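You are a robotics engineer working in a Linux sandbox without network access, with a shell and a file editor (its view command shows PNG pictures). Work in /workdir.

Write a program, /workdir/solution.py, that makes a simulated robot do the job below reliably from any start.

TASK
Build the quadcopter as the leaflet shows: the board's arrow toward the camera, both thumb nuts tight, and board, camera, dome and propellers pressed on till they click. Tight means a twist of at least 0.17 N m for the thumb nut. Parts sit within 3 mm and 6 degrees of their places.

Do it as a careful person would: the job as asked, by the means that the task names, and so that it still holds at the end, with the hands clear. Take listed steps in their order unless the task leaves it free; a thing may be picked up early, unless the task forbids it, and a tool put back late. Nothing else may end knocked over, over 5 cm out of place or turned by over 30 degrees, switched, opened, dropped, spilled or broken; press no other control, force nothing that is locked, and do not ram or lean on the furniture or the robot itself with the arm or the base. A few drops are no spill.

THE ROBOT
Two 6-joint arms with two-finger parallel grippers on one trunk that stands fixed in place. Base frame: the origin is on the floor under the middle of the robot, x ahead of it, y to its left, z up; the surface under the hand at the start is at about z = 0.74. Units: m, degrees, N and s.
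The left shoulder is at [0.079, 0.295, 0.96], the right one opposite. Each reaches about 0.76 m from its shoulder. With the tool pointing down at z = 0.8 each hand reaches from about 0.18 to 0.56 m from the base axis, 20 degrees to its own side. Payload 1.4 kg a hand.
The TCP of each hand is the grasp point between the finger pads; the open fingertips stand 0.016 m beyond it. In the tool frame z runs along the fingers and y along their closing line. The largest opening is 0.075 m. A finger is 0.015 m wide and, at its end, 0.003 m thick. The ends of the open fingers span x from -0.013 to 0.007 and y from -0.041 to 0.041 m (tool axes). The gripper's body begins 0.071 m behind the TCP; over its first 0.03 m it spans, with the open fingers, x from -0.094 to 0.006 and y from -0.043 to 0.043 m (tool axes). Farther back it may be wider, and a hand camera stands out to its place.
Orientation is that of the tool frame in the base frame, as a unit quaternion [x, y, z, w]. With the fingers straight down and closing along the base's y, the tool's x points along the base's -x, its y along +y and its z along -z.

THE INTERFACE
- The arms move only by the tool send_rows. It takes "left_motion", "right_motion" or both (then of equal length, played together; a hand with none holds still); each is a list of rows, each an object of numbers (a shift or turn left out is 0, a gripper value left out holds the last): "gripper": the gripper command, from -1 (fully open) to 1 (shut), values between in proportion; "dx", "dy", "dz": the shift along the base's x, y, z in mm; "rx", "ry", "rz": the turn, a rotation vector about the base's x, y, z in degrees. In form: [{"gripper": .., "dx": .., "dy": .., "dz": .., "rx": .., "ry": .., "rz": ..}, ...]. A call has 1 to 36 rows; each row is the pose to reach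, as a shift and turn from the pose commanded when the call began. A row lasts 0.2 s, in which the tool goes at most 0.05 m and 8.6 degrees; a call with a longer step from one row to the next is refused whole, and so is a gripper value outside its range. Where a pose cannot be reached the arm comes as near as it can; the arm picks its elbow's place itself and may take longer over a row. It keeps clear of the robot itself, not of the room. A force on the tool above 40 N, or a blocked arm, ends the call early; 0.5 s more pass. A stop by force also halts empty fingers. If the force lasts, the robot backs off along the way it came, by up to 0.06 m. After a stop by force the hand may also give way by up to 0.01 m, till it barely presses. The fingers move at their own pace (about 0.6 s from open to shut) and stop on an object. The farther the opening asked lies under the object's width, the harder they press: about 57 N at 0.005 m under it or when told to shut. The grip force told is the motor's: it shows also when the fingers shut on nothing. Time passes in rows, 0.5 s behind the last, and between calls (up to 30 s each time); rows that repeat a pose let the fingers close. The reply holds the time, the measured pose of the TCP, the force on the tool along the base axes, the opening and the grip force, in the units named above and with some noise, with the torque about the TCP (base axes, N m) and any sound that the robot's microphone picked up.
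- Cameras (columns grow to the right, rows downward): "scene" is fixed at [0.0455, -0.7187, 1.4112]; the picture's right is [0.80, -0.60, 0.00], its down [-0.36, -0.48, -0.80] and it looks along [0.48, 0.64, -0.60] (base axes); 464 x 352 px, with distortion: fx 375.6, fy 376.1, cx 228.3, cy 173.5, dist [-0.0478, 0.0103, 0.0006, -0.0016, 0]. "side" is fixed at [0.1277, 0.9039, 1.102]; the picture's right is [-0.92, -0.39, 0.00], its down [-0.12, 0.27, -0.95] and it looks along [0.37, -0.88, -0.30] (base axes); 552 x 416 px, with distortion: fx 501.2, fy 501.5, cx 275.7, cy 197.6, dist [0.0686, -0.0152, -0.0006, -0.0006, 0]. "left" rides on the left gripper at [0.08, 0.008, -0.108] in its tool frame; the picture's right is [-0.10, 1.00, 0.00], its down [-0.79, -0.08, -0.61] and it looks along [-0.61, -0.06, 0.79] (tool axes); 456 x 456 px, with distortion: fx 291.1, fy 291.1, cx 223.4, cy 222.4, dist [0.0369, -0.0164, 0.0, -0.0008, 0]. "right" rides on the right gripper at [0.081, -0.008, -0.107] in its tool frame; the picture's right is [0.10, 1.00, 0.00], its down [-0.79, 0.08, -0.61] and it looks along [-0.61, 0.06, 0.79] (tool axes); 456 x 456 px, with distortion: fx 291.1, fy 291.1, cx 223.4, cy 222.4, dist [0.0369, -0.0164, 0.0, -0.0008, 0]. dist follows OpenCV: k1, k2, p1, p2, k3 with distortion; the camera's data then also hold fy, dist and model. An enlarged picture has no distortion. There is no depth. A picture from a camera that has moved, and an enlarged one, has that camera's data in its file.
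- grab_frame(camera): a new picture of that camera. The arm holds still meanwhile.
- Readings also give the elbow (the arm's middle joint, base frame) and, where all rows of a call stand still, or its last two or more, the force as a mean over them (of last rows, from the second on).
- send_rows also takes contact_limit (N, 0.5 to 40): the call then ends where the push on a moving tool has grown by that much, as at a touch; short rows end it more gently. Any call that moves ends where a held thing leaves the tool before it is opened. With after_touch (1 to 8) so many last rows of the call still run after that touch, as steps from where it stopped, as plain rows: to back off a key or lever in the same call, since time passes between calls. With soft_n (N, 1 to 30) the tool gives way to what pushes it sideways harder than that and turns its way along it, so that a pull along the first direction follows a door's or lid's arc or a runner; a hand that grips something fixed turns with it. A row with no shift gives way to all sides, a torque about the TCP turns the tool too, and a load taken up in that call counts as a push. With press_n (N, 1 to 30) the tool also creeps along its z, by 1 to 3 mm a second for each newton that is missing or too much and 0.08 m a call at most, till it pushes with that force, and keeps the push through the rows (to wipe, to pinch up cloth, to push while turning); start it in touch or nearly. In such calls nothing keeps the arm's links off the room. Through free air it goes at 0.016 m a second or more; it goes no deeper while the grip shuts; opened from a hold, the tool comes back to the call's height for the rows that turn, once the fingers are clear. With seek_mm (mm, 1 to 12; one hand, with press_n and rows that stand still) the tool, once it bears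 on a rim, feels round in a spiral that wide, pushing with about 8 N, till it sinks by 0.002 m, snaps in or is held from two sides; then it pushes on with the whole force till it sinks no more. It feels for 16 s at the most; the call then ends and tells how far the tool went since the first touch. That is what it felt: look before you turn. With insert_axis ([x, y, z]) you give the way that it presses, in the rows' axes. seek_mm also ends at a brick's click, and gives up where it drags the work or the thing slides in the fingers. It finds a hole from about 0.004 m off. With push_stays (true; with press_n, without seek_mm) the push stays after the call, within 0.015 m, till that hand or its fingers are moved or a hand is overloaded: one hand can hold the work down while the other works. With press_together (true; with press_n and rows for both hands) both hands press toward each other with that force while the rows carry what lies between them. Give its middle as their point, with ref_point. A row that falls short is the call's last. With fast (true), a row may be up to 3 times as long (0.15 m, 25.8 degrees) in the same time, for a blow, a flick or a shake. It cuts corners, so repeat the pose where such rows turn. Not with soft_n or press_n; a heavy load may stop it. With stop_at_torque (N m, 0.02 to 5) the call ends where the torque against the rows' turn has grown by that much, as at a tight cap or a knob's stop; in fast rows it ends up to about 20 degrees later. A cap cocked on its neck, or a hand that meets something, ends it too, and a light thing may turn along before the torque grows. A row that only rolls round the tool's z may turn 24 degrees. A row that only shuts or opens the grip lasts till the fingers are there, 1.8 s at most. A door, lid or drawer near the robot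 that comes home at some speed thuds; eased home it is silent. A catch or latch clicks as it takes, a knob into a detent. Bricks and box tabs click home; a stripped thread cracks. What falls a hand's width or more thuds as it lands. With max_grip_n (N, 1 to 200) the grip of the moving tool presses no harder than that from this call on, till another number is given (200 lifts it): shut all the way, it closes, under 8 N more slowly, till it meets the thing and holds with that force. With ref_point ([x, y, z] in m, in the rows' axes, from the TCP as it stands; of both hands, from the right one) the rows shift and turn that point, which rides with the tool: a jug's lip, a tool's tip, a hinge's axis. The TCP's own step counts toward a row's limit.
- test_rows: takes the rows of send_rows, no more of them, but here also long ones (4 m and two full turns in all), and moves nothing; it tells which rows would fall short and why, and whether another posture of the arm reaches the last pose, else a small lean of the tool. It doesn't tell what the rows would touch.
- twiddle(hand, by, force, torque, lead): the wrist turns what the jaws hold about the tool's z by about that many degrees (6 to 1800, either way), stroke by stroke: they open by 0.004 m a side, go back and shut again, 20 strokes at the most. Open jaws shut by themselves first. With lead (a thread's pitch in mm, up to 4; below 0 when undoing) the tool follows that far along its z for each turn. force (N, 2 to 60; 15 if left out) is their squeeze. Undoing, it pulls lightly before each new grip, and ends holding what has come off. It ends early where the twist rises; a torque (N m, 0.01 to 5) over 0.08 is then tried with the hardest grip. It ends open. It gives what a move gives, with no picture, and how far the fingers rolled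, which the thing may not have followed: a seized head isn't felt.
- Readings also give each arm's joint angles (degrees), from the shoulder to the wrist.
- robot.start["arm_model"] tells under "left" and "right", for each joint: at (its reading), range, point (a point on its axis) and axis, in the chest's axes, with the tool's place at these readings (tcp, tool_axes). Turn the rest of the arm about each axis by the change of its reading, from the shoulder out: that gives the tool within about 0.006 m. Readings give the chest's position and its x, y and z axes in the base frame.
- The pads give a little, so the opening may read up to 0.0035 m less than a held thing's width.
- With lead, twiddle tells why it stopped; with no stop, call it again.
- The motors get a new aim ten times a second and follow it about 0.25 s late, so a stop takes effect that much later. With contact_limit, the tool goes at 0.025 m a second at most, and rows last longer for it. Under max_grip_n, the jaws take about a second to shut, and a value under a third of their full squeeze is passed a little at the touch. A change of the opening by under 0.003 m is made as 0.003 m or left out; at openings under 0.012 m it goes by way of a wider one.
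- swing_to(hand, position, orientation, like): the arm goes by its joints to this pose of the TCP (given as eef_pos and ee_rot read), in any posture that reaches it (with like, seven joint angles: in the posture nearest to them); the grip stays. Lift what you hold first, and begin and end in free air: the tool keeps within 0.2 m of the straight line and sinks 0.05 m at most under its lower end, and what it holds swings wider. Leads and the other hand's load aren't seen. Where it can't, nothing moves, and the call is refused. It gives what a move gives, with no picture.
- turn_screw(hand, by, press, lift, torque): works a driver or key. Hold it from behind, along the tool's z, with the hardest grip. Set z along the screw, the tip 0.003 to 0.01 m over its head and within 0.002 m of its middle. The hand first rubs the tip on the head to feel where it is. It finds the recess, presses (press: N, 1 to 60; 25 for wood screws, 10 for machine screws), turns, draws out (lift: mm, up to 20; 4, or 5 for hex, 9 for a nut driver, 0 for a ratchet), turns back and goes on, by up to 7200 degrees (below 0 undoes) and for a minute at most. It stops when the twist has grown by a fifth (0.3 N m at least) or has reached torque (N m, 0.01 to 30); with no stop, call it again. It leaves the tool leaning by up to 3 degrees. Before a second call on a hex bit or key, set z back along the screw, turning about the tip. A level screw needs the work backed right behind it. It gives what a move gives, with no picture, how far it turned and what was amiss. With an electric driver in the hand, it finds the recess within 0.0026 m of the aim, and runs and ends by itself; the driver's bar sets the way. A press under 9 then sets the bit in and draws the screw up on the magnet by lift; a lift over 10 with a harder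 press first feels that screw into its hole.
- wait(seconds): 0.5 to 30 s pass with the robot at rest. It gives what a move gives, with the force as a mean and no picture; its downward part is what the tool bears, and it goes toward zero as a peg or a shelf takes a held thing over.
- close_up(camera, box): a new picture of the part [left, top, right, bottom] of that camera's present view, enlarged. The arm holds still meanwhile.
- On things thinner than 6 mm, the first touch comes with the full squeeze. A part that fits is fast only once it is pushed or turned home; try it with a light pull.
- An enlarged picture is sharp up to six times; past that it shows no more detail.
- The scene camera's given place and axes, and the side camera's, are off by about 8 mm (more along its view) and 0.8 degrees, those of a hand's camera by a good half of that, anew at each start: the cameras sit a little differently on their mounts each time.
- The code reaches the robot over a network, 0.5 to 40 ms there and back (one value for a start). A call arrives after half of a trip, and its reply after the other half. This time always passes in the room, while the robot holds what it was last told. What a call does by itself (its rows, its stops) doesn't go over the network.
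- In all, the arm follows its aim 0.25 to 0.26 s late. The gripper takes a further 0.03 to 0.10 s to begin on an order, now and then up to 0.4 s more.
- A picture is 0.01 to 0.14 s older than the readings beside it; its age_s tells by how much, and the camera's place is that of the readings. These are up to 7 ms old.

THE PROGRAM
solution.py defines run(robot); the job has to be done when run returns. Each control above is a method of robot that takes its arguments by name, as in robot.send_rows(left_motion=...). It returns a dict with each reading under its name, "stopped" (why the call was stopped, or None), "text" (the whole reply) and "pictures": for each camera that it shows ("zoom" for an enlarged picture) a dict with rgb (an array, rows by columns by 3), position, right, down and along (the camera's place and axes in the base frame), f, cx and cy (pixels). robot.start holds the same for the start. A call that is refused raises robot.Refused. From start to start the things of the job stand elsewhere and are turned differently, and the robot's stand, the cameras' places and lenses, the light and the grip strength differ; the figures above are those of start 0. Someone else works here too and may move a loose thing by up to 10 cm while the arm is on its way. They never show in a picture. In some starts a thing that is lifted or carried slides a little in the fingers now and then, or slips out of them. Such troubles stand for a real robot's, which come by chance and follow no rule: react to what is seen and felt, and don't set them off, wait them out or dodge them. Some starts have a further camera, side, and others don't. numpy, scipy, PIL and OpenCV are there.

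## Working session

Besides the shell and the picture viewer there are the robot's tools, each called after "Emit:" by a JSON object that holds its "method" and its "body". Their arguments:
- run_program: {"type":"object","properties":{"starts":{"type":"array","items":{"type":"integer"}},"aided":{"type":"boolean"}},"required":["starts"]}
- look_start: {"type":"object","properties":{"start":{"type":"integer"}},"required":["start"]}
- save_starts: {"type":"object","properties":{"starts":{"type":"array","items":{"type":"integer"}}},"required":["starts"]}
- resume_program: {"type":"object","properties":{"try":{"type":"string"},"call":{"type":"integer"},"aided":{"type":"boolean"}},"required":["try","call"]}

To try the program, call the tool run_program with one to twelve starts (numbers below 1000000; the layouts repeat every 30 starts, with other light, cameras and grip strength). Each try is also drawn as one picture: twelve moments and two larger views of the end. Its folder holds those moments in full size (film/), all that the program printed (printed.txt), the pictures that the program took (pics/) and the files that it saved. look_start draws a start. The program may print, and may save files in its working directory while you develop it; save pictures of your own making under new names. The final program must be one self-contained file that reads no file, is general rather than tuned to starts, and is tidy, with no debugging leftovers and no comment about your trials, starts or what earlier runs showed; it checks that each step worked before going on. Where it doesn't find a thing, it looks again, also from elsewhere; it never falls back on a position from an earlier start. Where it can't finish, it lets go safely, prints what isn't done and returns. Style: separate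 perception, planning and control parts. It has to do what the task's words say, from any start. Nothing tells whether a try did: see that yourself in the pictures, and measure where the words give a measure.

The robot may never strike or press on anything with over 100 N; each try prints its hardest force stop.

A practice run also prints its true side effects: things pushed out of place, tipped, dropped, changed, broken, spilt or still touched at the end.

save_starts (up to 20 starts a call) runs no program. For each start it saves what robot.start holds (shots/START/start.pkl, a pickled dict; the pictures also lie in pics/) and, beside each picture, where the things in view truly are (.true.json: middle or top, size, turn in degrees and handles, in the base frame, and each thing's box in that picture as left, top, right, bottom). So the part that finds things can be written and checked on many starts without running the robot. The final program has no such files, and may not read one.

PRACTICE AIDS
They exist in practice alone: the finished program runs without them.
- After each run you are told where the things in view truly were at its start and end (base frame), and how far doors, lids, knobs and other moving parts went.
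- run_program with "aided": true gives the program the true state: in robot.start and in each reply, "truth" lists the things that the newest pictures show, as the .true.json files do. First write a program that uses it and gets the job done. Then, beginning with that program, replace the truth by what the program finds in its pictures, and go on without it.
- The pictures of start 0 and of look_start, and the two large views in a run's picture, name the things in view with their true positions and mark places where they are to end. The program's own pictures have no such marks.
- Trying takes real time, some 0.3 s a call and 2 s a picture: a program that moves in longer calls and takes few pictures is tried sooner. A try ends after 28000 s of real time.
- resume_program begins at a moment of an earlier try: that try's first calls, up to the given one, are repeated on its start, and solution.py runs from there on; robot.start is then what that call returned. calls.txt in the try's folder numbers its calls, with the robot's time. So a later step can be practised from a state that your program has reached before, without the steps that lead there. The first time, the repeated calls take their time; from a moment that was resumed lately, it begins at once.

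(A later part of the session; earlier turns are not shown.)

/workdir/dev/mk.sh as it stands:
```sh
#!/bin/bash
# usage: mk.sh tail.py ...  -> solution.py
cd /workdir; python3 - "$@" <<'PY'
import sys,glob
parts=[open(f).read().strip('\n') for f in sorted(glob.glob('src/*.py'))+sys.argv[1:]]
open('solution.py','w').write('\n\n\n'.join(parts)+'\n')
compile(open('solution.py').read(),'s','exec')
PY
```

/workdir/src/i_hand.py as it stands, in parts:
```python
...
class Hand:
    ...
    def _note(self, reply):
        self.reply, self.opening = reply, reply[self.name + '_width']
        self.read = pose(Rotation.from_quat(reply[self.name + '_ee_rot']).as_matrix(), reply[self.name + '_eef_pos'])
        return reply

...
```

```bash
cd /workdir && cat src/a_geom.py src/b_solid.py
```

```text
"""Builds the kit quadcopter as its leaflet shows.

Perception: every part has a solid model whose edges are fitted to the hand cameras' pictures.
Planning:   chooses where to build, which hand and grip to use, and where to set things aside.
Control:    closes the loop on the readings and on the fitted poses, and checks every step.
"""
import itertools
import math

import cv2
import numpy as np
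from scipy.spatial.transform import Rotation

# ======================================================================================
# Geometry
# ======================================================================================

MM = 1e-3
DEG = math.pi / 180


def pose(rotation=None, position=(0, 0, 0)):
    T = np.eye(4)
    if rotation is not None:
        T[:3, :3] = rotation
    T[:3, 3] = position
    return T


def inv(T):
    return pose(T[:3, :3].T, -T[:3, :3].T @ T[:3, 3])


def apply(T, points):
    return np.asarray(points, float) @ T[:3, :3].T + T[:3, 3]


def turn(vector):
    return cv2.Rodrigues(np.asarray(vector, float))[0]


def turn_of(R):
    return Rotation.from_matrix(R).as_rotvec()


def rx(degrees):
    return turn([degrees * DEG, 0, 0])


def ry(degrees):
    return turn([0, degrees * DEG, 0])


def rz(degrees):
    return turn([0, 0, degrees * DEG])


def place(x=0.0, y=0.0, z=0.0, yaw=0.0):
    return pose(rz(yaw), (x, y, z))


def yaw_of(T):
    return math.degrees(math.atan2(T[1, 0] - T[0, 1], T[0, 0] + T[1, 1]))


def tilt_of(T):
    return math.degrees(math.acos(np.clip(T[2, 2], -1, 1)))


def wrap(degrees, period=360.0):
    return (degrees + period / 2) % period - period / 2


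def twist(step):
    """The pose that a shift and a rotation vector make."""
    return pose(turn(step[3:]), step[:3])


def twist_of(T):
    return np.r_[T[:3, 3], turn_of(T[:3, :3])]


def skew(v):
    return np.array([[0, -v[2], v[1]], [v[2], 0, -v[0]], [-v[1], v[0], 0]])


def adjoint(T):
    """Carries a small twist from the frame T into the frame that T is given in."""
    R = T[:3, :3]
    return np.block([[R, skew(T[:3, 3]) @ R], [np.zeros((3, 3)), R]])


def spread(shift_mm, turn_deg):
    """Covariance of a twist from its standard deviations (one for all axes, or three)."""
    return np.diag(np.r_[np.ones(3) * shift_mm * MM, np.ones(3) * turn_deg * DEG] ** 2)


def unit(v):
    v = np.asarray(v, float)
    return v / (np.linalg.norm(v, axis=-1, keepdims=True) + 1e-12)


def length(v):
    return float(np.linalg.norm(v))


# ======================================================================================
# Perception: solid models
# ======================================================================================

# Colours as a share of the table top's red, green and blue.
COLOURS = {
    'table': (0.95, 0.95, 0.95), 'white': (1.0, 1.01, 1.1), 'steel': (0.7, 0.72, 0.8), 'grey': (0.37, 0.4, 0.47),
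    'black': (0.17, 0.17, 0.2), 'gripper': (0.25, 0.25, 0.28), 'hole': (0.3, 0.2, 0.22), 'red': (0.8, 0.22, 0.27),
    'orange': (1.05, 0.52, 0.23), 'yellow': (0.95, 0.75, 0.2), 'brass': (0.6, 0.45, 0.15), 'green': (0.18, 0.45, 0.23),
    'teal': (0.2, 0.58, 0.72), 'blue': (0.2, 0.4, 0.87), 'purple': (0.5, 0.3, 0.87),
}
# Brightness and two amplified colour differences.
TO_FEATURE = np.array([[1 / 3, 1 / 3, 1 / 3], [1.2, -1.2, 0], [0.6, 0.6, -1.2]], np.float32)


class Solid:
    """A convex body, given as stacked rings of corners in mm, each counter-clockwise.

    Its edges are 'all' to be seen, only those 'round' its axis, only its 'outline', only its 'top' ring, or 'none'.
    """

    def __init__(self, rings, colour, edges='all'):
        self.rings = np.asarray(rings, float)
        self.colour, self.edges = colour, edges

    def moved(self, T):
        return Solid(apply(T, self.rings * MM) / MM, self.colour, self.edges)

    def turned(self, yaw):
        return self.moved(place(yaw=yaw))


def prism(outline, z0, z1, colour, edges='all'):
    return Solid([[(x, y, z) for x, y in outline] for z in (z0, z1)], colour, edges)


def rectangle(x0, x1, y0, y1):
    return [(x0, y0), (x1, y0), (x1, y1), (x0, y1)]


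def cut_rectangle(a, b, cut):
    return [(-a + cut, -b), (a - cut, -b), (a, -b + cut), (a, b - cut), (a - cut, b), (-a + cut, b), (-a, b - cut),
            (-a, -b + cut)]


def circle(x, y, radius, corners=20, phase=0.0):
    angles = phase * DEG + np.arange(corners) * 2 * math.pi / corners
    return np.c_[x + radius * np.cos(angles), y + radius * np.sin(angles)]


def box(x0, x1, y0, y1, z0, z1, colour, edges='all'):
    return prism(rectangle(x0, x1, y0, y1), z0, z1, colour, edges)


def lathe(x, y, profile, colour, corners=20, edges='round'):
    return Solid([np.c_[circle(x, y, r, corners), np.full(corners, z)] for r, z in profile], colour, edges)


def patch(outline, z, colour):
    return prism(outline, z - 0.05, z + 0.05, colour, 'top')


def bow(x, inner, outer, start, end, z0, z1, colour, pieces):
    """A ring, or a piece of one, as a row of convex wedges."""
    a = np.linspace(start, end, pieces + 1) * DEG
    ends = [[(x + r * math.cos(t), r * math.sin(t)) for r in (inner, outer)] for t in a]
    return [prism([p[0], p[1], q[1], q[0]], z0, z1, colour) for p, q in zip(ends, ends[1:])]


class Model:
    """Solids joined into one rigid body, with its faces and edges in flat arrays (m)."""

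    def __init__(self, solids):
        self.solids = solids
        corners, normals, offsets, edges, owner = [], [], [], [], []
        self.first_corner, self.first_face = [0], [0]
        for index, solid in enumerate(solids):
            rings = solid.rings * MM
            normal, anchor = self._faces(rings)
            rows = self._edges(rings.shape[0], rings.shape[1], solid.edges)
            edges.append(rows + np.array([self.first_corner[-1]] * 2 + [self.first_face[-1]] * 2 + [0]))
            owner.append(np.full(len(rows), index))
            corners.append(rings.reshape(-1, 3))
            normals.append(normal)
            offsets.append(np.sum(normal * anchor, axis=1))
            self.first_corner.append(self.first_corner[-1] + len(corners[-1]))
            self.first_face.append(self.first_face[-1] + len(normal))
        self.corners, self.normals = np.vstack(corners), np.vstack(normals)
        self.offsets, self.edges, self.owner = np.concatenate(offsets), np.vstack(edges), np.concatenate(owner)
        self.first_corner, self.first_face = np.array(self.first_corner), np.array(self.first_face)
        self.features = np.array([COLOURS[s.colour] for s in solids]) @ TO_FEATURE.T
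        bend = np.sum(self.normals[self.edges[:, 2]] * self.normals[self.edges[:, 3]], axis=1)
        self.crease = (self.edges[:, 4] > 0) & (bend < 0.9)

    @staticmethod
    def _faces(rings):
        after = np.roll(rings, -1, axis=1)
        sides = np.cross(after[1:] - rings[:-1], rings[1:] - after[:-1]).reshape(-1, 3)
        middles = ((rings[:-1] + rings[1:] + after[:-1] + after[1:]) / 4).reshape(-1, 3)
        bottom, top = (np.cross(rings[k] - rings[k, 0], after[k] - rings[k, 0]).sum(axis=0) for k in (0, -1))
        normals = np.vstack([sides, -bottom, top])
        return (normals / np.linalg.norm(normals, axis=1, keepdims=True),
                np.vstack([middles, rings[0].mean(axis=0), rings[-1].mean(axis=0)]))

    @staticmethod
    def _edges(levels, n, kind):
        """Rows of: two corners, the two faces that meet there, and whether that may show as a crease."""
        rows, bottom = [], (levels - 1) * n
        for k in {'none': [], 'top': [levels - 1]}.get(kind, range(levels)):
            for i in range(n):
                below = bottom if k == 0 else (k - 1) * n + i
                above = bottom + 1 if k == levels - 1 else k * n + i
                rows.append((k * n + i, k * n + (i + 1) % n, below, above, kind != 'outline'))
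                if k < levels - 1:
                    rows.append((k * n + i, (k + 1) * n + i, k * n + (i - 1) % n, k * n + i, kind == 'all'))
        return np.array(rows, int).reshape(-1, 5)

    def cast(self, T, rays):
        """Depth, solid and normal of what rays (x, y at depth 1) meet; T is the model's pose in the camera."""
        depth, solid, normal = np.full(len(rays), np.inf), np.full(len(rays), -1), np.zeros((len(rays), 3))
        seen = apply(T, self.corners)
        flat = seen[:, :2] / np.maximum(seen[:, 2:], 0.005)
        low, high = np.minimum.reduceat(flat, self.first_corner[:-1]), np.maximum.reduceat(flat, self.first_corner[:-1])
        x, y = rays[:, :1], rays[:, 1:]
        ray, body = np.nonzero((x >= low[:, 0]) & (x <= high[:, 0]) & (y >= low[:, 1]) & (y <= high[:, 1]))
        if not len(ray):
            return depth, solid, normal
        normals = self.normals @ T[:3, :3].T
        offsets = self.offsets + normals @ T[:3, 3]
        counts = np.diff(self.first_face)[body]
        starts = np.cumsum(counts) - counts
        face = np.arange(counts.sum()) + np.repeat(self.first_face[body] - starts, counts)
        which = np.repeat(ray, counts)
        slope = normals[face, 0] * rays[which, 0] + normals[face, 1] * rays[which, 1] + normals[face, 2] + 1e-15
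        t = offsets[face] / slope
        entering = np.where(slope < 0, t, -np.inf)
        enter = np.maximum.reduceat(entering, starts)
        leave = np.minimum.reduceat(np.where(slope > 0, t, np.inf), starts)
        through = np.maximum.reduceat(np.where(entering == np.repeat(enter, counts), face, -1), starts)
        hits = np.nonzero((enter < leave) & (enter > 0))[0]
        hits = hits[np.argsort(-enter[hits])]
        depth[ray[hits]], solid[ray[hits]], normal[ray[hits]] = enter[hits], body[hits], normals[through[hits]]
        return depth, solid, normal


def cast_all(bodies, rays):
    """Depth, body, colour features and normal of what each ray meets first among (model, pose) pairs."""
    depth, body, normal = np.full(len(rays), 9.0), np.full(len(rays), -1), np.zeros((len(rays), 3))
    feature = np.tile(TO_FEATURE @ COLOURS['table'], (len(rays), 1))
    for index, (model, T) in enumerate(bodies):
        d, solid, n = model.cast(T, rays)
        nearer = d < depth
        depth[nearer], body[nearer], normal[nearer] = d[nearer], index, n[nearer]
        feature[nearer] = model.features[solid[nearer]]
    return depth, body, feature, normal
```

```bash
cd /workdir && cat src/c_parts.py src/d_fit.py
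```

```text
# ======================================================================================
# Perception: the kit and the gripper (mm; each part stands on z = 0)
# ======================================================================================

DECK, BEAM, PLATE, MOTOR, MAST = 10.0, 23.5, 27.5, 43.0, 60.0
STUD, REACH, MAST_AT, SOCKET_AT = 52.0, 118.0, 58.0, -56.3
ARM_COLOURS = {45: 'white', 135: 'white', 225: 'red', 315: 'red'}
PROP_COLOURS = {45: 'blue', 135: 'orange', 225: 'blue', 315: 'orange'}


def bevelled(a, b, z0, z1, cut, colour, edges):
    rings = ((cut, z0), (0, z0 + cut), (0, z1 - cut), (cut, z1))
    return Solid([[(x, y, z) for x, y in cut_rectangle(a - d, b - d, 0.02 if d else cut)] for d, z in rings],
                 colour, edges)


def pin(x, y, radius, z0, z1, colour):
    return lathe(x, y, [(radius, z0), (radius, z1 - 1.5), (radius - 1, z1)], colour, 12, 'outline')


def tab(x0, x1, y0, y1):
    rings = ((0, DECK), (0, DECK + 3.2), (0.7, DECK + 3.9))
    return Solid([[(x, y, z) for x, y in rectangle(x0 + d, x1 - d, y0 + d, y1 - d)] for d, z in rings],
                 'black', 'outline')


def hub_solids(colour):
    solids = [prism(cut_rectangle(68, 68, 39.8), 5, DECK, colour), prism(circle(0, 0, 55, 8), 0, 5, 'black', 'none'),
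              tab(-7.5, 7.5, -47.1, -45), patch([(-7.1, -27), (0, -40.2), (7.1, -27)], DECK, 'yellow'),
              lathe(0, MAST_AT, [(5.9, DECK), (5.9, MAST - 0.8), (5.1, MAST)], 'black', 16, 'outline'),
              pin(0, MAST_AT, 3, MAST, 67, 'steel')]
    for yaw, mark in ARM_COLOURS.items():
        seat = [patch(rectangle(33, 66, -8, 8), DECK, mark), pin(39, 0, 2.45, DECK, 21, 'steel'),
                pin(59, 0, 2.45, DECK, 21, 'steel')]
        solids += [solid.turned(yaw) for solid in seat] + [tab(19, 21.2, -7.5, 7.5).turned(yaw - 45)]
    for side in (-1, 1):
        solids += [lathe(side * STUD, 0, [(5.35, DECK), (5.35, BEAM)], 'brass', 6, 'all'),
                   pin(side * STUD, 0, 2.9, BEAM, 41.8, 'steel'),
                   patch(rectangle(side * 15 - 2.5, side * 15 + 2.5, -15, 15), DECK, 'yellow'),
                   tab(side * 13.25 - 1, side * 13.25 + 1, -65.8, -47.2)]
    return solids


def arm_solids(colour):
    return [lathe(0, 0, [(20.35, 0), (20.35, BEAM)], colour, 24), box(-86, -15, -8, 8, DECK, BEAM, colour),
            box(-45.7, -15, -7.7, 7.7, 0, DECK, colour), pin(-28, 0, 1.95, BEAM, 31.8, colour),
            box(-51, -36, -2.8, 2.8, BEAM, 24.4, 'black', 'outline'), patch(rectangle(-51, -36, -0.8, 0.8), 24.4, 'yellow'),
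            lathe(0, 0, [(13.9, BEAM), (13.9, 36.8)], 'black', 24),
            lathe(0, 0, [(13.95, 36.8), (13.95, 40.3), (12.1, MOTOR)], 'steel', 24), pin(0, 0, 2.5, MOTOR, 51, 'steel'),
            *[patch(circle(x, 0, 3, 16), BEAM, 'hole') for x in (-79, -59)],
            *[patch(circle(x, y, 2.26, 6), MOTOR, 'orange') for x, y in circle(0, 0, 8.8, 6)]]


def guard_solids(colour):
    solids = (bow(0, 14.95, 19.6, 0, 360, 0, 11.9, colour, 20) + bow(-28, 2.6, 6.6, 0, 360, 0, 4.8, colour, 12)
              + bow(0, 56.1, 59.1, -70, 70, 21, 28, colour, 14) + [box(-23, -19, -3, 3, 0, 4.8, colour, 'outline')])
    for yaw in (-62, 0, 62):
        solids += [box(18.6, 58.9, -1.9, 1.9, 0, 3.4, colour).turned(yaw),
                   box(56.4, 58.9, -1.9, 1.9, 3.4, 21, colour).turned(yaw)]
    return solids


def plate_solids(colour):
    half = [box(42, 62, -11.9, 11.9, 0, 3.9, colour), patch(circle(STUD, 0, 3.7, 16), 3.9, 'steel'),
            box(19.4, 22.1, -40.8, 40.8, 4, 16.3, colour), box(-19.4, 19.4, 38.4, 40.8, 4, 16.3, colour)]
    return [prism(cut_rectangle(42, 44, 14), 0, 4, colour)] + half + [solid.turned(180) for solid in half]


def battery_solids(colour):
    return [bevelled(18.35, 37, 0, 30, 2.2, colour, 'outline'), patch(rectangle(-15.6, 15.6, -7.1, 7.1), 30, 'white')]


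def board_solids(colour):
    rail = Solid([[(x, y, z) for x, y in rectangle(12.4, 17.9 - d, d - 17.9, 17.9 - d)]
                  for d, z in ((2, 0), (0, 3), (0, 8))], 'black')
    return [box(-18, 18, -18, 18, 8, 10.6, colour), box(-4.6, 4.6, -4.6, 4.6, 10.6, 12, 'black'),
            prism([(-7, -7), (0, -17), (7, -7)], 10.6, 12.3, 'yellow'),
            rail, rail.turned(180)]


def camera_solids(colour):
    lens = lathe(0, 0, [(7.05, 9), (7.05, 19.4), (6.4, 20)], 'black', 16).moved(pose(rx(90), (0, 0, 13 * MM)))
    return [bevelled(11, 9, 0, 24, 2, colour, 'all'), lens]


def nut_solids(colour):
    return [lathe(0, 0, [(7.45, 0), (7.45, 9)], colour), lathe(0, 0, [(12.3, 9), (12.3, 21)], colour, 24),
            patch(circle(0, 0, 4.5, 16), 21, 'black')]


def dome_solids(colour):
    return [lathe(0, 0, [(17.05, 0), (17.05, 12), (12.05, 16)], colour, 24)]


def prop_solids(colour):
    rings = [[(8.8 * math.sin(u) * math.cos(v), 1.1 * math.sin(u) * math.sin(v), 25.8 - 23.8 * math.cos(u))
              for v in np.arange(8) * math.pi / 4] for u in np.linspace(0.12, math.pi - 0.12, 9)]
    pitch = -18.8 if colour == 'blue' else 18.8
    blade = Solid(rings, colour, 'outline').moved(pose(rx(pitch) @ ry(90) @ rz(90), (0, 0, 4.9 * MM)))
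    return [lathe(0, 0, [(7.5, 0), (7.5, 14), (4.5, 16)], colour), blade, blade.turned(180)]


def gripper_solids(opening):
    """The fingers at an opening (m) and the body behind them, in the tool frame."""
    half, solids = opening / MM / 2, []
    # Height, front edge, back edge, inner face and outer face of a finger.
    levels = [(-54, 8.7, -86, 3.8, 22.4), (-45.1, 7.1, -61.7, 2.5, 21.1), (-28.9, 7.2, -42.4, 1.35, 14),
              (-5.9, 7.3, -22.8, 0, 5.3), (14.5, 7.2, -4.8, -0.45, 2.4), (16, 5.1, -3.3, 0.65, 1.6)]
    for side in (1, -1):
        rings = [[(x, y, z) for x, y in rectangle(back, front, *sorted((side * (half + inner), side * (half + outer))))]
                 for z, front, back, inner, outer in levels]
        solids += [Solid(rings[k:k + 2], 'gripper', 'outline') for k in range(len(rings) - 1)]
        solids.append(box(-94, 7, *sorted((side * (half + 3), side * (half + 23))), -62, -54, 'gripper', 'none'))
    return solids + [box(-40, 7, half - 35, half + 22, -64, -56, 'gripper', 'none'),
                     box(-94, 7, -43, 43, -101, -63, 'gripper', 'none')]
# ======================================================================================
# Perception: fitting models to pictures
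# ======================================================================================


class View:
    """A picture without distortion, as brightness and colour relative to the table top."""

    def __init__(self, picture, white):
        rgb = picture['rgb']
        self.f, self.centre = float(picture['f']), np.array([picture['cx'], picture['cy']], float)
        self.size = np.array(rgb.shape[1::-1])
        if np.any(picture.get('dist', 0)):
            lens = np.array([[self.f, 0, self.centre[0]], [0, picture['fy'], self.centre[1]], [0, 0, 1]])
            ideal = np.array([[self.f, 0, self.centre[0]], [0, self.f, self.centre[1]], [0, 0, 1]])
            maps = cv2.initUndistortRectifyMap(lens, np.asarray(picture['dist'], float), None, ideal,
                                               tuple(self.size), cv2.CV_32FC1)
            rgb = cv2.remap(rgb, *maps, cv2.INTER_CUBIC, borderMode=cv2.BORDER_REPLICATE)
        self.rgb = rgb.astype(np.float32) / np.asarray(white, np.float32)
        self.features = self.rgb @ TO_FEATURE.T
        self._smooth, self._fields = {}, {}

    def pixels(self, points):
        return points[..., :2] / np.maximum(points[..., 2:], 0.005) * self.f + self.centre

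    def rays(self, pixels):
        return (np.asarray(pixels, float) - self.centre) / self.f

    def holds(self, pixels, margin=0.0):
        return np.all((pixels >= margin) & (pixels <= self.size - 1 - margin), axis=-1)

    def smooth(self, sigma):
        if sigma not in self._smooth:
            self._smooth[sigma] = cv2.GaussianBlur(self.features, (0, 0), sigma)
        return self._smooth[sigma]

    def field(self, shrink):
        """Softly normalised gradients of the shrunk picture: along x, along y, and by doubled angle."""
        if shrink not in self._fields:
            image = self.smooth(0.3 + 0.7 * shrink)[::shrink, ::shrink]
            gx, gy = (cv2.Sobel(image, cv2.CV_32F, a, 1 - a) / 8 / (image[..., :1] + 0.25) for a in (1, 0))
            xx, yy, xy = (gx * gx).sum(axis=2), (gy * gy).sum(axis=2), (gx * gy).sum(axis=2)
            scale = np.sqrt(xx + yy + 0.02 ** 2)
            self._fields[shrink] = (gx / scale[..., None], gy / scale[..., None],
                                    np.dstack([xx - yy, 2 * xy]) / (scale ** 2)[..., None])
        return self._fields[shrink]


class Outline:
    """Points on the edges of a model that a view should show, with the change of colour expected across each."""

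    def __init__(self, view, model, T, others=(), spacing=5.0, margin=2.0):
        seen = apply(T, model.corners)
        facing = model.normals @ inv(T)[:3, 3] > model.offsets
        a, b = facing[model.edges[:, 2]], facing[model.edges[:, 3]]
        edge = np.nonzero(((a != b) | (a & b & model.crease)) & (seen[model.edges[:, :2], 2].min(axis=1) > 0.02))[0]
        ends = view.pixels(seen[model.edges[edge, :2]])
        spans = np.linalg.norm(ends[:, 1] - ends[:, 0], axis=1)
        total = np.r_[0, np.cumsum(spans)]
        at = np.arange(spacing / 2, total[-1], spacing)
        k = np.searchsorted(total, at) - 1
        share = ((at - total[k]) / spans[k])[:, None]
        along = (ends[k, 1] - ends[k, 0]) / spans[k, None]
        normals, edge = np.c_[-along[:, 1], along[:, 0]], edge[k]
        points = model.corners[model.edges[edge, 0]] * (1 - share) + model.corners[model.edges[edge, 1]] * share
        seen = apply(T, points)
        pixels = view.pixels(seen)
        keep = np.nonzero(view.holds(pixels, margin))[0]
        n, own = len(keep), seen[keep, 2]
        sides = np.vstack([pixels[keep] - 1.2 * normals[keep], pixels[keep] + 1.2 * normals[keep]])
        depth, body, feature, normal = cast_all([(model, T), *others], view.rays(sides))
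        slack = 0.6 * MM + 4 * own / view.f
        near = np.minimum(depth[:n], depth[n:])
        change = feature[n:] - feature[:n]
        contrast = np.linalg.norm(change, axis=1)
        shaped = (np.sum(normal[:n] * normal[n:], axis=1) < 0.88) | (np.abs(depth[:n] - depth[n:]) > 2 * slack)
        shown = ((np.abs(near - own) < slack) & (np.where(depth[:n] < depth[n:], body[:n], body[n:]) == 0)
                 & ((contrast > 0.05) | shaped))
        keep, contrast, change = keep[shown], contrast[shown], change[shown]
        self.points, self.normals, self.edge, self.share = points[keep], normals[keep], edge[keep], share[keep]
        self.signed = contrast > 0.4
        self.change = unit(change) * self.signed[:, None]
        self.weights = np.where(self.signed, 1.0, 0.4)

    def __len__(self):
        return len(self.points)

    def slopes(self, view, T):
        """How far each point moves across its edge (pixels) for a twist of the model in its own frame."""
        seen = apply(T, self.points)
        across = np.c_[self.normals, -np.sum(self.normals * seen[:, :2], axis=1) / seen[:, 2]] * view.f / seen[:, 2:]
        across = across @ T[:3, :3]
        return np.c_[across, np.cross(self.points, across)]

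    def search(self, view, T, reach, most=3):
        """Offsets (pixels) and strengths of the likeliest edges that lie across each point."""
        sigma = 0.8 if reach < 9 else 1.2
        steps = np.arange(-math.ceil(reach) - 2, math.ceil(reach) + 3, dtype=np.float32)
        pixels = view.pixels(apply(T, self.points))
        lines = pixels[:, None] + steps[None, :, None] * self.normals[:, None]
        along = np.c_[self.normals[:, 1], -self.normals[:, 0]][:, None]
        profile = sum(cv2.remap(view.smooth(sigma), (lines + k * along).astype(np.float32), None, cv2.INTER_LINEAR,
                                borderMode=cv2.BORDER_REPLICATE) for k in (-1.5, 0, 1.5)) / 3
        slope = (profile[:, 2:] - profile[:, :-2]) / 2
        rise = np.where(self.signed[:, None], np.einsum('nkc,nc->nk', slope, self.change), np.linalg.norm(slope, axis=2))
        left, middle, right = rise[:, :-2], rise[:, 1:-1], rise[:, 2:]
        strength = np.where((middle > left) & (middle >= right), np.maximum(middle, 0), 0) / (profile[:, 2:-2, 0] + 0.25)
        offsets = steps[2:-2] + 0.5 * (left - right) / np.minimum(left - 2 * middle + right, -1e-9)
        best = np.argsort(-strength, axis=1)[:, :most]
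        strength = np.take_along_axis(strength, best, axis=1)
        half = np.where(self.signed, 0.045, 0.018)[:, None]
        return (np.where(strength > 0, np.take_along_axis(offsets, best, axis=1), 0.0),
                strength ** 2 / (strength ** 2 + half ** 2))

    def correlate(self, view, T, shrink, reach):
        """How well the outline matches the view at each shift of up to reach pixels, in steps of shrink."""
        r = int(math.ceil(reach / shrink))
        spots = np.rint(view.pixels(apply(T, self.points)) / shrink).astype(int)
        low = spots.min(axis=0)
        w, h = spots.max(axis=0) - low + 1
        nx, ny = self.normals[:, :1], self.normals[:, 1:]
        plain = (self.weights * ~self.signed)[:, None]
        scores = 0
        for field, values in zip(view.field(shrink), (self.change * nx, self.change * ny,
                                                      np.c_[nx * nx - ny * ny, 2 * nx * ny] * plain)):
            template = np.zeros((h, w, values.shape[1]), np.float32)
            np.add.at(template, (spots[:, 1] - low[1], spots[:, 0] - low[0]), values)
            shift = np.float32([[1, 0, r - low[0]], [0, 1, r - low[1]]])
            window = cv2.warpAffine(field, shift, (int(w + 2 * r), int(h + 2 * r)), flags=cv2.INTER_NEAREST)
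            scores = scores + cv2.matchTemplate(window, template, cv2.TM_CCORR)
        return scores / self.weights.sum()


class Fit:
    """A model's pose in the camera, the share of its edges that were found there, and their number.

    What the picture alone says is kept as the curvature (information) and the slope (pull) of its log-likelihood.
    """

    def __init__(self, T, score=0.0, count=0.0, information=np.zeros((6, 6)), pull=np.zeros(6)):
        self.T, self.score, self.count, self.information, self.pull = T, score, count, information, pull


def refine(views, model, T, covariance, others=(), reaches=(12, 6, 3), prior=None):
    """Moves the model until its edges lie on those of the views, which share one camera pose."""
    prior, stiffness = T if prior is None else prior, np.linalg.inv(covariance)
    fit = Fit(T)
    for reach in reaches:
        found = []
        for view in views:
            outline = Outline(view, model, T, others, spacing=6.0 if reach > 4 else 4.0)
            if len(outline):
                found.append((outline.slopes(view, T), *outline.search(view, T, reach), outline.weights))
        if not found:
            return Fit(T)
        slopes, offsets, strengths, weights = (np.concatenate(column) for column in zip(*found))
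        away, step = twist_of(inv(prior) @ T), np.zeros(6)
        trust = min(0.5, 60 / weights.sum())
        for sigma in np.geomspace(0.6 * reach, max(0.7, 0.12 * reach), 9):
            misses = offsets - (slopes @ step)[:, None]
            likely = strengths * np.exp(-0.5 * (misses / sigma) ** 2)
            belief = likely / (likely.sum(axis=1, keepdims=True) + 0.15) * weights[:, None] * trust / min(sigma, 2) ** 2
            normal = (slopes * belief.sum(axis=1, keepdims=True)).T @ slopes + stiffness
            step = np.linalg.solve(normal, slopes.T @ (belief * offsets).sum(axis=1) - stiffness @ away)
        T = T @ twist(step)
        misses = offsets - (slopes @ step)[:, None]
        matched = (strengths * np.exp(-0.5 * (misses / 1.5) ** 2)).max(axis=1)
        fit = Fit(T, float(weights @ matched / weights.sum()), float(weights.sum()), normal - stiffness,
                  stiffness @ (away + step))
    return fit


def shift_into_place(view, model, T, others, reach, yaws=(0,)):
    """Tries the model's yaws at all shifts of up to reach pixels; gives the best pose and its score."""
    shrink = int(np.clip(round(reach / 22), 1, 4))
    best = (T, -1.0)
    for yaw in yaws:
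        turned = T @ place(yaw=yaw)
        outline = Outline(view, model, turned, others, spacing=2.0 + 1.5 * shrink)
        if len(outline) < 8:
            continue
        scores = outline.correlate(view, turned, shrink, reach)
        row, column = np.unravel_index(np.argmax(scores), scores.shape)
        if scores[row, column] > best[1]:
            middle = apply(turned, outline.points).mean(axis=0)
            goal = view.pixels(middle) + (np.array([column, row]) - len(scores) // 2) * shrink
            swing = pose(turn(np.cross(unit(middle), unit(np.r_[view.rays(goal), 1]))))
            best = (swing @ turned, float(scores[row, column]))
    return best
```

```bash
cd /workdir && cat src/e_kin.py src/i_hand.py dev/x_survey.py
```

```text
# ======================================================================================
# Perception: where the arms truly are
# ======================================================================================

HANDS = ('left', 'right')
TABLE = 0.74
DOWN = np.diag([-1.0, 1.0, -1.0])


def aimed(position, heading, tilt=0.0):
    """A tool pose with the camera behind the fingers as seen along heading, and the fingers tilted that way."""
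    return pose(rz(heading) @ ry(-tilt) @ DOWN, position)


def raised(T, height):
    return pose(None, (0, 0, height)) @ T


class Linkage:
    """One arm as yaw, shoulder, elbow, wrist pitch, wrist lean and roll, all in degrees."""

    def __init__(self, model, chest):
        points, tcp = np.array(model['point']) + chest, np.array(model['tcp']) + chest
        axes, at = np.array(model['tool_axes']), model['at']
        self.foot = np.r_[points[0, :2], points[1, 2]]
        self.inset = length(points[1, :2] - points[0, :2])
        self.upper, self.fore = length(points[3] - points[1]), length(points[4] - points[3])
        self.crook = at[1] + at[3] - math.degrees(math.acos((points[4, 2] - points[3, 2]) / self.fore))
        self.neck = length(np.cross(points[5] - points[4], model['axis'][5]))
        wrist = points[5] + np.dot(points[4] - points[5], model['axis'][5]) * np.array(model['axis'][5])
        self.wrist = axes @ (wrist - tcp) * (1, 0, 1)

    def frames(self, q):
        """The pose of the TCP, and a point and the axis of each joint."""
        R = rz(q[0])
        p = self.foot + R[:, 0] * self.inset
        joints = [(self.foot, R[:, 2])]
        for angle, link in ((q[1], self.upper), (q[1] + q[2] - self.crook, self.fore), (q[1] + q[2] + q[3], self.neck)):
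            joints.append((p, R[:, 1]))
            p = p + (R @ ry(angle))[:, 2] * link
        R = R @ ry(q[1] + q[2] + q[3])
        joints.append((p, R[:, 0]))
        R = R @ rx(q[4])
        joints.append((p, R[:, 2]))
        R = R @ rz(q[5])
        return pose(R, p - R @ self.wrist), np.array(joints)

    def solve(self, T):
        """Joint angles for a pose of the TCP, or for an array of poses; out of reach the elbow is straight."""
        R = T[..., :3, :3]
        wrist = T[..., :3, 3] + R @ self.wrist - self.foot
        yaw = np.arctan2(wrist[..., 1], wrist[..., 0])
        c, s = np.cos(yaw)[..., None], np.sin(yaw)[..., None]
        ahead, across = c * R[..., 0, :] + s * R[..., 1, :], c * R[..., 1, :] - s * R[..., 0, :]
        pitch = np.arctan2(ahead[..., 2], R[..., 2, 2]) % (2 * math.pi)
        out = np.hypot(wrist[..., 0], wrist[..., 1]) - self.inset - self.neck * np.sin(pitch)
        up = wrist[..., 2] - self.neck * np.cos(pitch)
        cosine = np.clip((out ** 2 + up ** 2 - self.upper ** 2 - self.fore ** 2) / (2 * self.upper * self.fore), -1, 1)
        bend = np.arccos(cosine)
        shoulder = np.arctan2(out, up) - np.arctan2(self.fore * np.sin(bend), self.upper + self.fore * cosine)
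        elbow = bend + self.crook * DEG
        lean, roll = -np.arcsin(np.clip(across[..., 2], -1, 1)), np.arctan2(across[..., 0], across[..., 1])
        return np.degrees(np.stack([yaw, shoulder, elbow, pitch - shoulder - elbow, lean, roll], axis=-1))

    def loads(self, q):
        """Gravity's torque on each joint (N m)."""
        T, joints = self.frames(q)
        masses = [(joints[2, 0], 1.0, 1), (joints[3, 0], 0.8, 2), (joints[4, 0], 0.4, 3),
                  (apply(T, (-0.03, 0, -0.1)), 0.9, 5)]
        torques = np.zeros(6)
        for centre, mass, last in masses:
            levers, axes = centre - joints[:last + 1, 0], joints[:last + 1, 1]
            torques[:last + 1] += 9.81 * mass * (levers[:, 0] * axes[:, 1] - levers[:, 1] * axes[:, 0])
        return torques


class Gauge:
    """Maps between an arm's readings and its true pose, given an estimate of its errors.

    The errors are: its foot's pose, the zeros of five joints, the sag of four, the tool's pose, and the passing play.
    """

    FOOT, ZEROS, SAG, TOOL, PLAY = slice(0, 6), slice(6, 11), slice(11, 15), slice(15, 21), slice(21, 27)
    USUAL = np.r_[np.zeros(11), np.array([0.03, 0.05, 0.37, 1.05]) * DEG, np.zeros(12)]
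    DOUBT = np.r_[np.array([12, 12, 7]) * MM, np.array([1, 1, 1, 1, 1, 3, 3, 3, 0.05, 0.07, 0.15, 0.3]) * DEG,
                  np.full(3, 1.5 * MM), np.full(3, 0.5 * DEG), np.full(3, 0.5 * MM), np.full(3, 0.1 * DEG)]

    def __init__(self, linkage):
        self.linkage, self.error = linkage, self.USUAL.copy()

    def _ends(self):
        foot = pose(None, self.linkage.foot)
        return foot @ twist(self.error[self.FOOT]) @ inv(foot), twist(self.error[self.TOOL] + self.error[self.PLAY])

    def _sag(self, loads):
        return np.r_[0, self.error[self.SAG] * loads[1:5], 0] / DEG

    def _zeros(self):
        return np.r_[0, self.error[self.ZEROS]] / DEG

    def truly(self, q):
        """The true pose at the read joint angles, and its twist (tool frame) for each error."""
        loads, (foot, tool) = self.linkage.loads(q), self._ends()
        T, joints = self.linkage.frames(q + self._zeros() + self._sag(loads))
        turns = np.c_[np.cross(joints[:, 1], T[:3, 3] - joints[:, 0]) @ T[:3, :3], joints[:, 1] @ T[:3, :3]].T
        slopes = np.hstack([adjoint(inv(T) @ pose(None, self.linkage.foot)), turns[:, 1:], turns[:, 1:5] * loads[1:5],
                            np.eye(6), np.eye(6)])
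        return foot @ T @ tool, slopes

    def _solve(self, T):
        foot, tool = self._ends()
        return self.linkage.solve(inv(foot) @ T @ inv(tool))

    def joints(self, T):
        """The joint angles to be read when the tool truly is at T."""
        q = self._solve(T) - self._zeros()
        return q - self._sag(self.linkage.loads(q))

    def margin(self, T):
        """Degrees left to the nearest joint limit at each pose, with a nearly straight elbow counted as one."""
        true = self._solve(T)
        q = true - self._zeros()
        return np.min([np.minimum(true[..., 2], q[..., 2]) - self.linkage.crook - 10, 168 - q[..., 2], q[..., 1] + 35,
                       86 - np.abs(q[..., 3]), 75 - np.abs(q[..., 4]), 115 - np.abs(q[..., 5])], axis=0)
# ======================================================================================
# Control: moving one hand
# ======================================================================================

WIDE = 0.075


def camera_pose(picture):
    u, _, vt = np.linalg.svd(np.array([picture['right'], picture['down'], picture['along']], float).T)
    return pose(u @ vt, picture['position'])


class Hand:
    """Moves one tool through true poses, allowing for the arm's errors and for its joints' friction."""

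    def __init__(self, robot, name):
        self.robot, self.name, self.side = robot, name, 1 if name == 'left' else -1
        self.linkage = Linkage(robot.start['arm_model'][name], np.array(robot.start['chest position']))
        self.gauge = Gauge(self.linkage)
        self.friction, self.bias = np.array([0.15, 0.34, 0.15, 0.15, 0.2, 0.22]), np.zeros(6)
        self.held, self.grip, self.moves = None, None, 0
        self._note(robot.start)
        self.command, self.in_step = self.read, False
        self.told_mount = inv(self.read) @ camera_pose(robot.start['pictures'][name])
        self.mount, self.white = self.told_mount, None

    def _note(self, reply):
        self.reply, self.opening = reply, reply[self.name + '_width']
        self.read = pose(Rotation.from_quat(reply[self.name + '_ee_rot']).as_matrix(), reply[self.name + '_eef_pos'])
        return reply

    @property
    def angles(self):
        return self.linkage.solve(self.read)

    @property
    def T(self):
        return self.gauge.truly(self.angles)[0]

    def picture(self, box=None):
        """A picture of this hand's camera, enlarged if a box is given; it also tells the pose as read."""
        if box is None:
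            picture = self._note(self.robot.grab_frame(camera=self.name))['pictures'][self.name]
        else:
            picture = self.robot.close_up(camera=self.name, box=box)['pictures']['zoom']
        self.read = camera_pose(picture) @ inv(self.told_mount)
        return picture

    def _rows(self, commands, step):
        """Splits a path of commanded poses into steps that are short enough."""
        before = self.command
        for T in commands:
            shift, swing = T[:3, 3] - before[:3, 3], turn_of(T[:3, :3] @ before[:3, :3].T)
            n = max(1, math.ceil(length(shift) / step), math.ceil(length(swing) / (8.3 * DEG)))
            yield from (pose(turn(swing * k / n) @ before[:3, :3], before[:3, 3] + shift * k / n)
                        for k in range(1, n + 1))
            before = T

    def _send(self, commands, opening=None, **options):
        rows = []
        for T in commands:
            values = np.r_[(T[:3, 3] - self.command[:3, 3]) / MM, turn_of(T[:3, :3] @ self.command[:3, :3].T) / DEG]
            rows.append(dict(zip(('dx', 'dy', 'dz', 'rx', 'ry', 'rz'), values.round(3).tolist())))
            if opening is not None:
                rows[-1]['gripper'] = float(np.clip(1 - 2 * opening / WIDE, -1, 1))
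        reply = self._note(self.robot.send_rows(**{self.name + '_motion': rows}, **options))
        self.moves += 1
        self.command = commands[-1]
        if reply['stopped'] or 'press_n' in options:
            self.command, self.in_step = self.read, False
        return reply

    def get_in_step(self):
        """Makes the commanded pose a known one again; for free air only."""
        if not self.in_step:
            T = self.read
            self._note(self.robot.swing_to(hand=self.name, position=T[:3, 3].tolist(),
                                           orientation=Rotation.from_matrix(T[:3, :3]).as_quat().tolist(),
                                           like=self.reply[self.name + '_joint angles']))
            self.command, self.in_step, self.moves = T, True, self.moves + 1

    def follow(self, poses, step=0.045, opening=None, free=True, **options):
        """Goes through true poses, by at most step a row; false if the move was stopped."""
        before, lead, commands = self.angles, np.zeros(6), []
        for T in poses:
            q = self.gauge.joints(T)
            lead = np.clip(lead + (q - before) / 0.15, -1, 1)
            commands.append(self.linkage.frames(q + self.bias + lead * self.friction)[0])
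            before = q
        rows = list(self._rows(commands, step))
        while rows:
            turned = [length(turn_of(T[:3, :3] @ self.command[:3, :3].T)) > 160 * DEG for T in rows[:36]]
            n = turned.index(True) if any(turned) else len(turned)
            if self._send(rows[:n], opening, **options)['stopped']:
                return False
            rows = rows[n:]
        if free and self.in_step:
            miss = np.clip(before - self.angles, -0.4, 0.4)
            self.bias = np.clip(self.bias + 0.15 * miss, -1.5, 1.5)
            self.friction = np.clip(self.friction + 0.1 * miss * lead, 0.03, 1.0)
        return True

    def line(self, goal, step=0.03, **options):
        """Goes to a pose along a straight line."""
        start = self.T
        shift, swing = goal[:3, 3] - start[:3, 3], turn_of(goal[:3, :3] @ start[:3, :3].T)
        n = max(1, math.ceil(length(shift) / step))
        return self.follow([pose(turn(swing * k / n) @ start[:3, :3], start[:3, 3] + shift * k / n)
                            for k in range(1, n + 1)], **options)

    def sweep(self, goal):
        """Poses on the way to a goal, as the joints would go there."""
        start, end = self.angles, self.gauge.joints(goal)
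        poses = [self.gauge.truly(start + (end - start) * s)[0] for s in np.linspace(0, 1, 5)]
        n = 4 * max(max(length(b[:3, 3] - a[:3, 3]) / 0.043, length(turn_of(b[:3, :3] @ a[:3, :3].T)) / (7.6 * DEG))
                    for a, b in zip(poses, poses[1:]))
        return [self.gauge.truly(start + (end - start) * s)[0] for s in np.linspace(0, 1, math.ceil(n) + 2)[1:]]

    def set_opening(self, opening):
        return self._send([self.command], opening)
import pickle
STATIONS=[(0.27,0.42,0.97,15,0),(0.47,0.43,0.94,10,8),(0.46,0.16,0.94,-15,8),(0.28,0.12,0.97,-15,0),(0.33,0.2,0.93,-95,0)]
def run(robot):
    H={h:Hand(robot,h) for h in HANDS}; log=[]
    def go(h,i):
        x,y,z,a,t=STATIONS[i]; T=aimed((x,y*h.side,z),a*h.side,t); h.get_in_step(); ok=h.follow(h.sweep(T))
        e=twist_of(inv(T)@h.T)
        if not ok or length(e[:3])>.006: print(h.name,i,ok,(e[:3]/MM).round(1),h.reply['text'][:300])
        log.append(dict(kind='move',h=h.name,e=e))
    for h in H.values(): go(h,0)
    for h in H.values():
        for i in range(5):
            if i: go(h,i)
            log.append(dict(kind='frame',h=h.name,i=i,p=h.picture(),r=h.reply))
            if i==1:
                log.append(dict(kind='fingers',h=h.name,p=h.picture([108,130,348,370]),w=h.opening))
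                h.set_opening(.02); log.append(dict(kind='fingers',h=h.name,p=h.picture([148,150,308,310]),w=h.opening)); h.set_opening(WIDE)
        go(h,0)
    pickle.dump((robot.start,log),open('log.pkl','wb'))
```

```bash
cd /workdir && python3 - <<'E'
s=open('src/i_hand.py').read()
s=s.replace("self._note(self.robot.grab_frame(camera=self.name))['pictures'][self.name]","self.robot.grab_frame(camera=self.name)['pictures'][self.name]")
open('src/i_hand.py','w').write(s)
E
dev/mk.sh dev/x_survey.py; ls v | head -80; cat runs/010_start0/printed.txt | tail -20; cat dev/tile.py
```

```text
a.png
b.png
Traceback (most recent call last):
  File "solution.py", line 833, in run
    log.append(dict(kind='frame',h=h.name,i=i,p=h.picture(),r=h.reply))
                                                ~~~~~~~~~^^
  File "solution.py", line 740, in picture
    picture = self._note(self.robot.grab_frame(camera=self.name))['pictures'][self.name]
              ~~~~~~~~~~^^^^^^^^^^^^^^^^^^^^^^^^^^^^^^^^^^^^^^^^^
  File "solution.py", line 725, in _note
    self.reply, self.opening = reply, reply[self.name + '_width']
                                      ~~~~~^^^^^^^^^^^^^^^^^^^^^^
KeyError: 'left_width'
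import sys, cv2, numpy as np
def tile(ims, cols, scale=1):
    ims=[cv2.resize(i,None,fx=scale,fy=scale,interpolation=cv2.INTER_CUBIC if scale>1 else cv2.INTER_AREA) for i in ims]
    h=max(i.shape[0] for i in ims); w=max(i.shape[1] for i in ims)
    rows=(len(ims)+cols-1)//cols
    out=np.zeros((rows*h,cols*w,3),np.uint8)
    for k,i in enumerate(ims):
        out[k//cols*h:k//cols*h+i.shape[0], k%cols*w:k%cols*w+i.shape[1]]=i
    return out
if __name__=='__main__':
    out,cols,scale=sys.argv[1],int(sys.argv[2]),float(sys.argv[3])
    cv2.imwrite(out,tile([cv2.imread(f) for f in sys.argv[4:]],cols,scale))
```

Emit:
{"method": "run_program", "body": {"starts": [0]}}

```text
start 0: the program ran to its end; ended at 36 s after 32 calls; force stops 0; side effects: none; picture: runs/011_start0/film.png
truly, at the start (base frame, m): quadcopter hub middle [0.515, 0.034, 0.773], turned 179.0 degrees; motor arm middle [0.477, -0.193, 0.765], turned -165.0 degrees; rotor guard middle [0.454, -0.354, 0.754], turned 132.0 degrees; motor arm middle [0.459, 0.146, 0.765], turned -178.0 degrees; rotor guard middle [0.621, 0.267, 0.754], turned 89.0 degrees; motor arm middle [0.481, 0.264, 0.765], turned 92.0 degrees; rotor guard middle [0.596, 0.393, 0.754], turned -78.0 degrees; motor arm middle [0.634, -0.167, 0.765], turned -113.0 degrees; rotor guard middle [0.678, -0.345, 0.754], turned -71.0 degrees; top plate middle [0.49, -0.1, 0.748], turned 0.0 degrees; flight battery middle [0.295, 0.305, 0.755], turned 24.0 degrees; kit propeller middle [0.295, -0.302, 0.748], turned -96.0 degrees; kit propeller middle [0.364, 0.382, 0.748], turned 175.0 degrees; kit propeller middle [0.442, 0.426, 0.748], turned 1.0 degrees; kit propeller middle [0.374, 0.022, 0.748], turned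 3.0 degrees; control board middle [0.372, 0.31, 0.745], turned 150.0 degrees
truly, at the end (base frame, m): quadcopter hub middle [0.515, 0.034, 0.773], turned 179.0 degrees; motor arm middle [0.477, -0.193, 0.765], turned -165.0 degrees; rotor guard middle [0.454, -0.354, 0.754], turned 132.0 degrees; motor arm middle [0.459, 0.146, 0.765], turned -178.0 degrees; rotor guard middle [0.621, 0.267, 0.754], turned 89.0 degrees; motor arm middle [0.481, 0.264, 0.765], turned 92.0 degrees; rotor guard middle [0.596, 0.393, 0.754], turned -78.0 degrees; motor arm middle [0.634, -0.167, 0.765], turned -113.0 degrees; rotor guard middle [0.678, -0.345, 0.754], turned -71.0 degrees; top plate middle [0.49, -0.1, 0.748], turned 0.0 degrees; flight battery middle [0.295, 0.305, 0.755], turned 24.0 degrees; kit propeller middle [0.295, -0.302, 0.748], turned -96.0 degrees; kit propeller middle [0.364, 0.382, 0.748], turned 175.0 degrees; kit propeller middle [0.442, 0.426, 0.748], turned 1.0 degrees; kit propeller middle [0.374, 0.022, 0.748], turned 3.0 degrees; control board middle [0.372, 0.31, 0.745], turned 150.0 degrees
```

```bash
cd /workdir && cat runs/011_start0/printed.txt; ls runs/011_start0 runs/011_start0/pics; python3 dev/tile.py v/a.png 4 0.9 runs/011_start0/pics/*_left.png runs/011_start0/pics/*_right.png
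```

```text
runs/011_start0:
calls.txt
film
film.png
log.pkl
pics
printed.txt
solution.py

runs/011_start0/pics:
000_left.json
000_left.png
000_right.json
000_right.png
000_scene.json
000_scene.png
000_side.json
000_side.png
006_left.json
006_left.png
008_left.json
008_left.png
009_zoom.json
009_zoom.png
011_zoom.json
011_zoom.png
015_left.json
015_left.png
017_left.json
017_left.png
020_left.json
020_left.png
022_right.json
022_right.png
025_right.json
025_right.png
026_zoom.json
026_zoom.png
028_zoom.json
028_zoom.png
031_right.json
031_right.png
034_right.json
034_right.png
036_right.json
036_right.png
```

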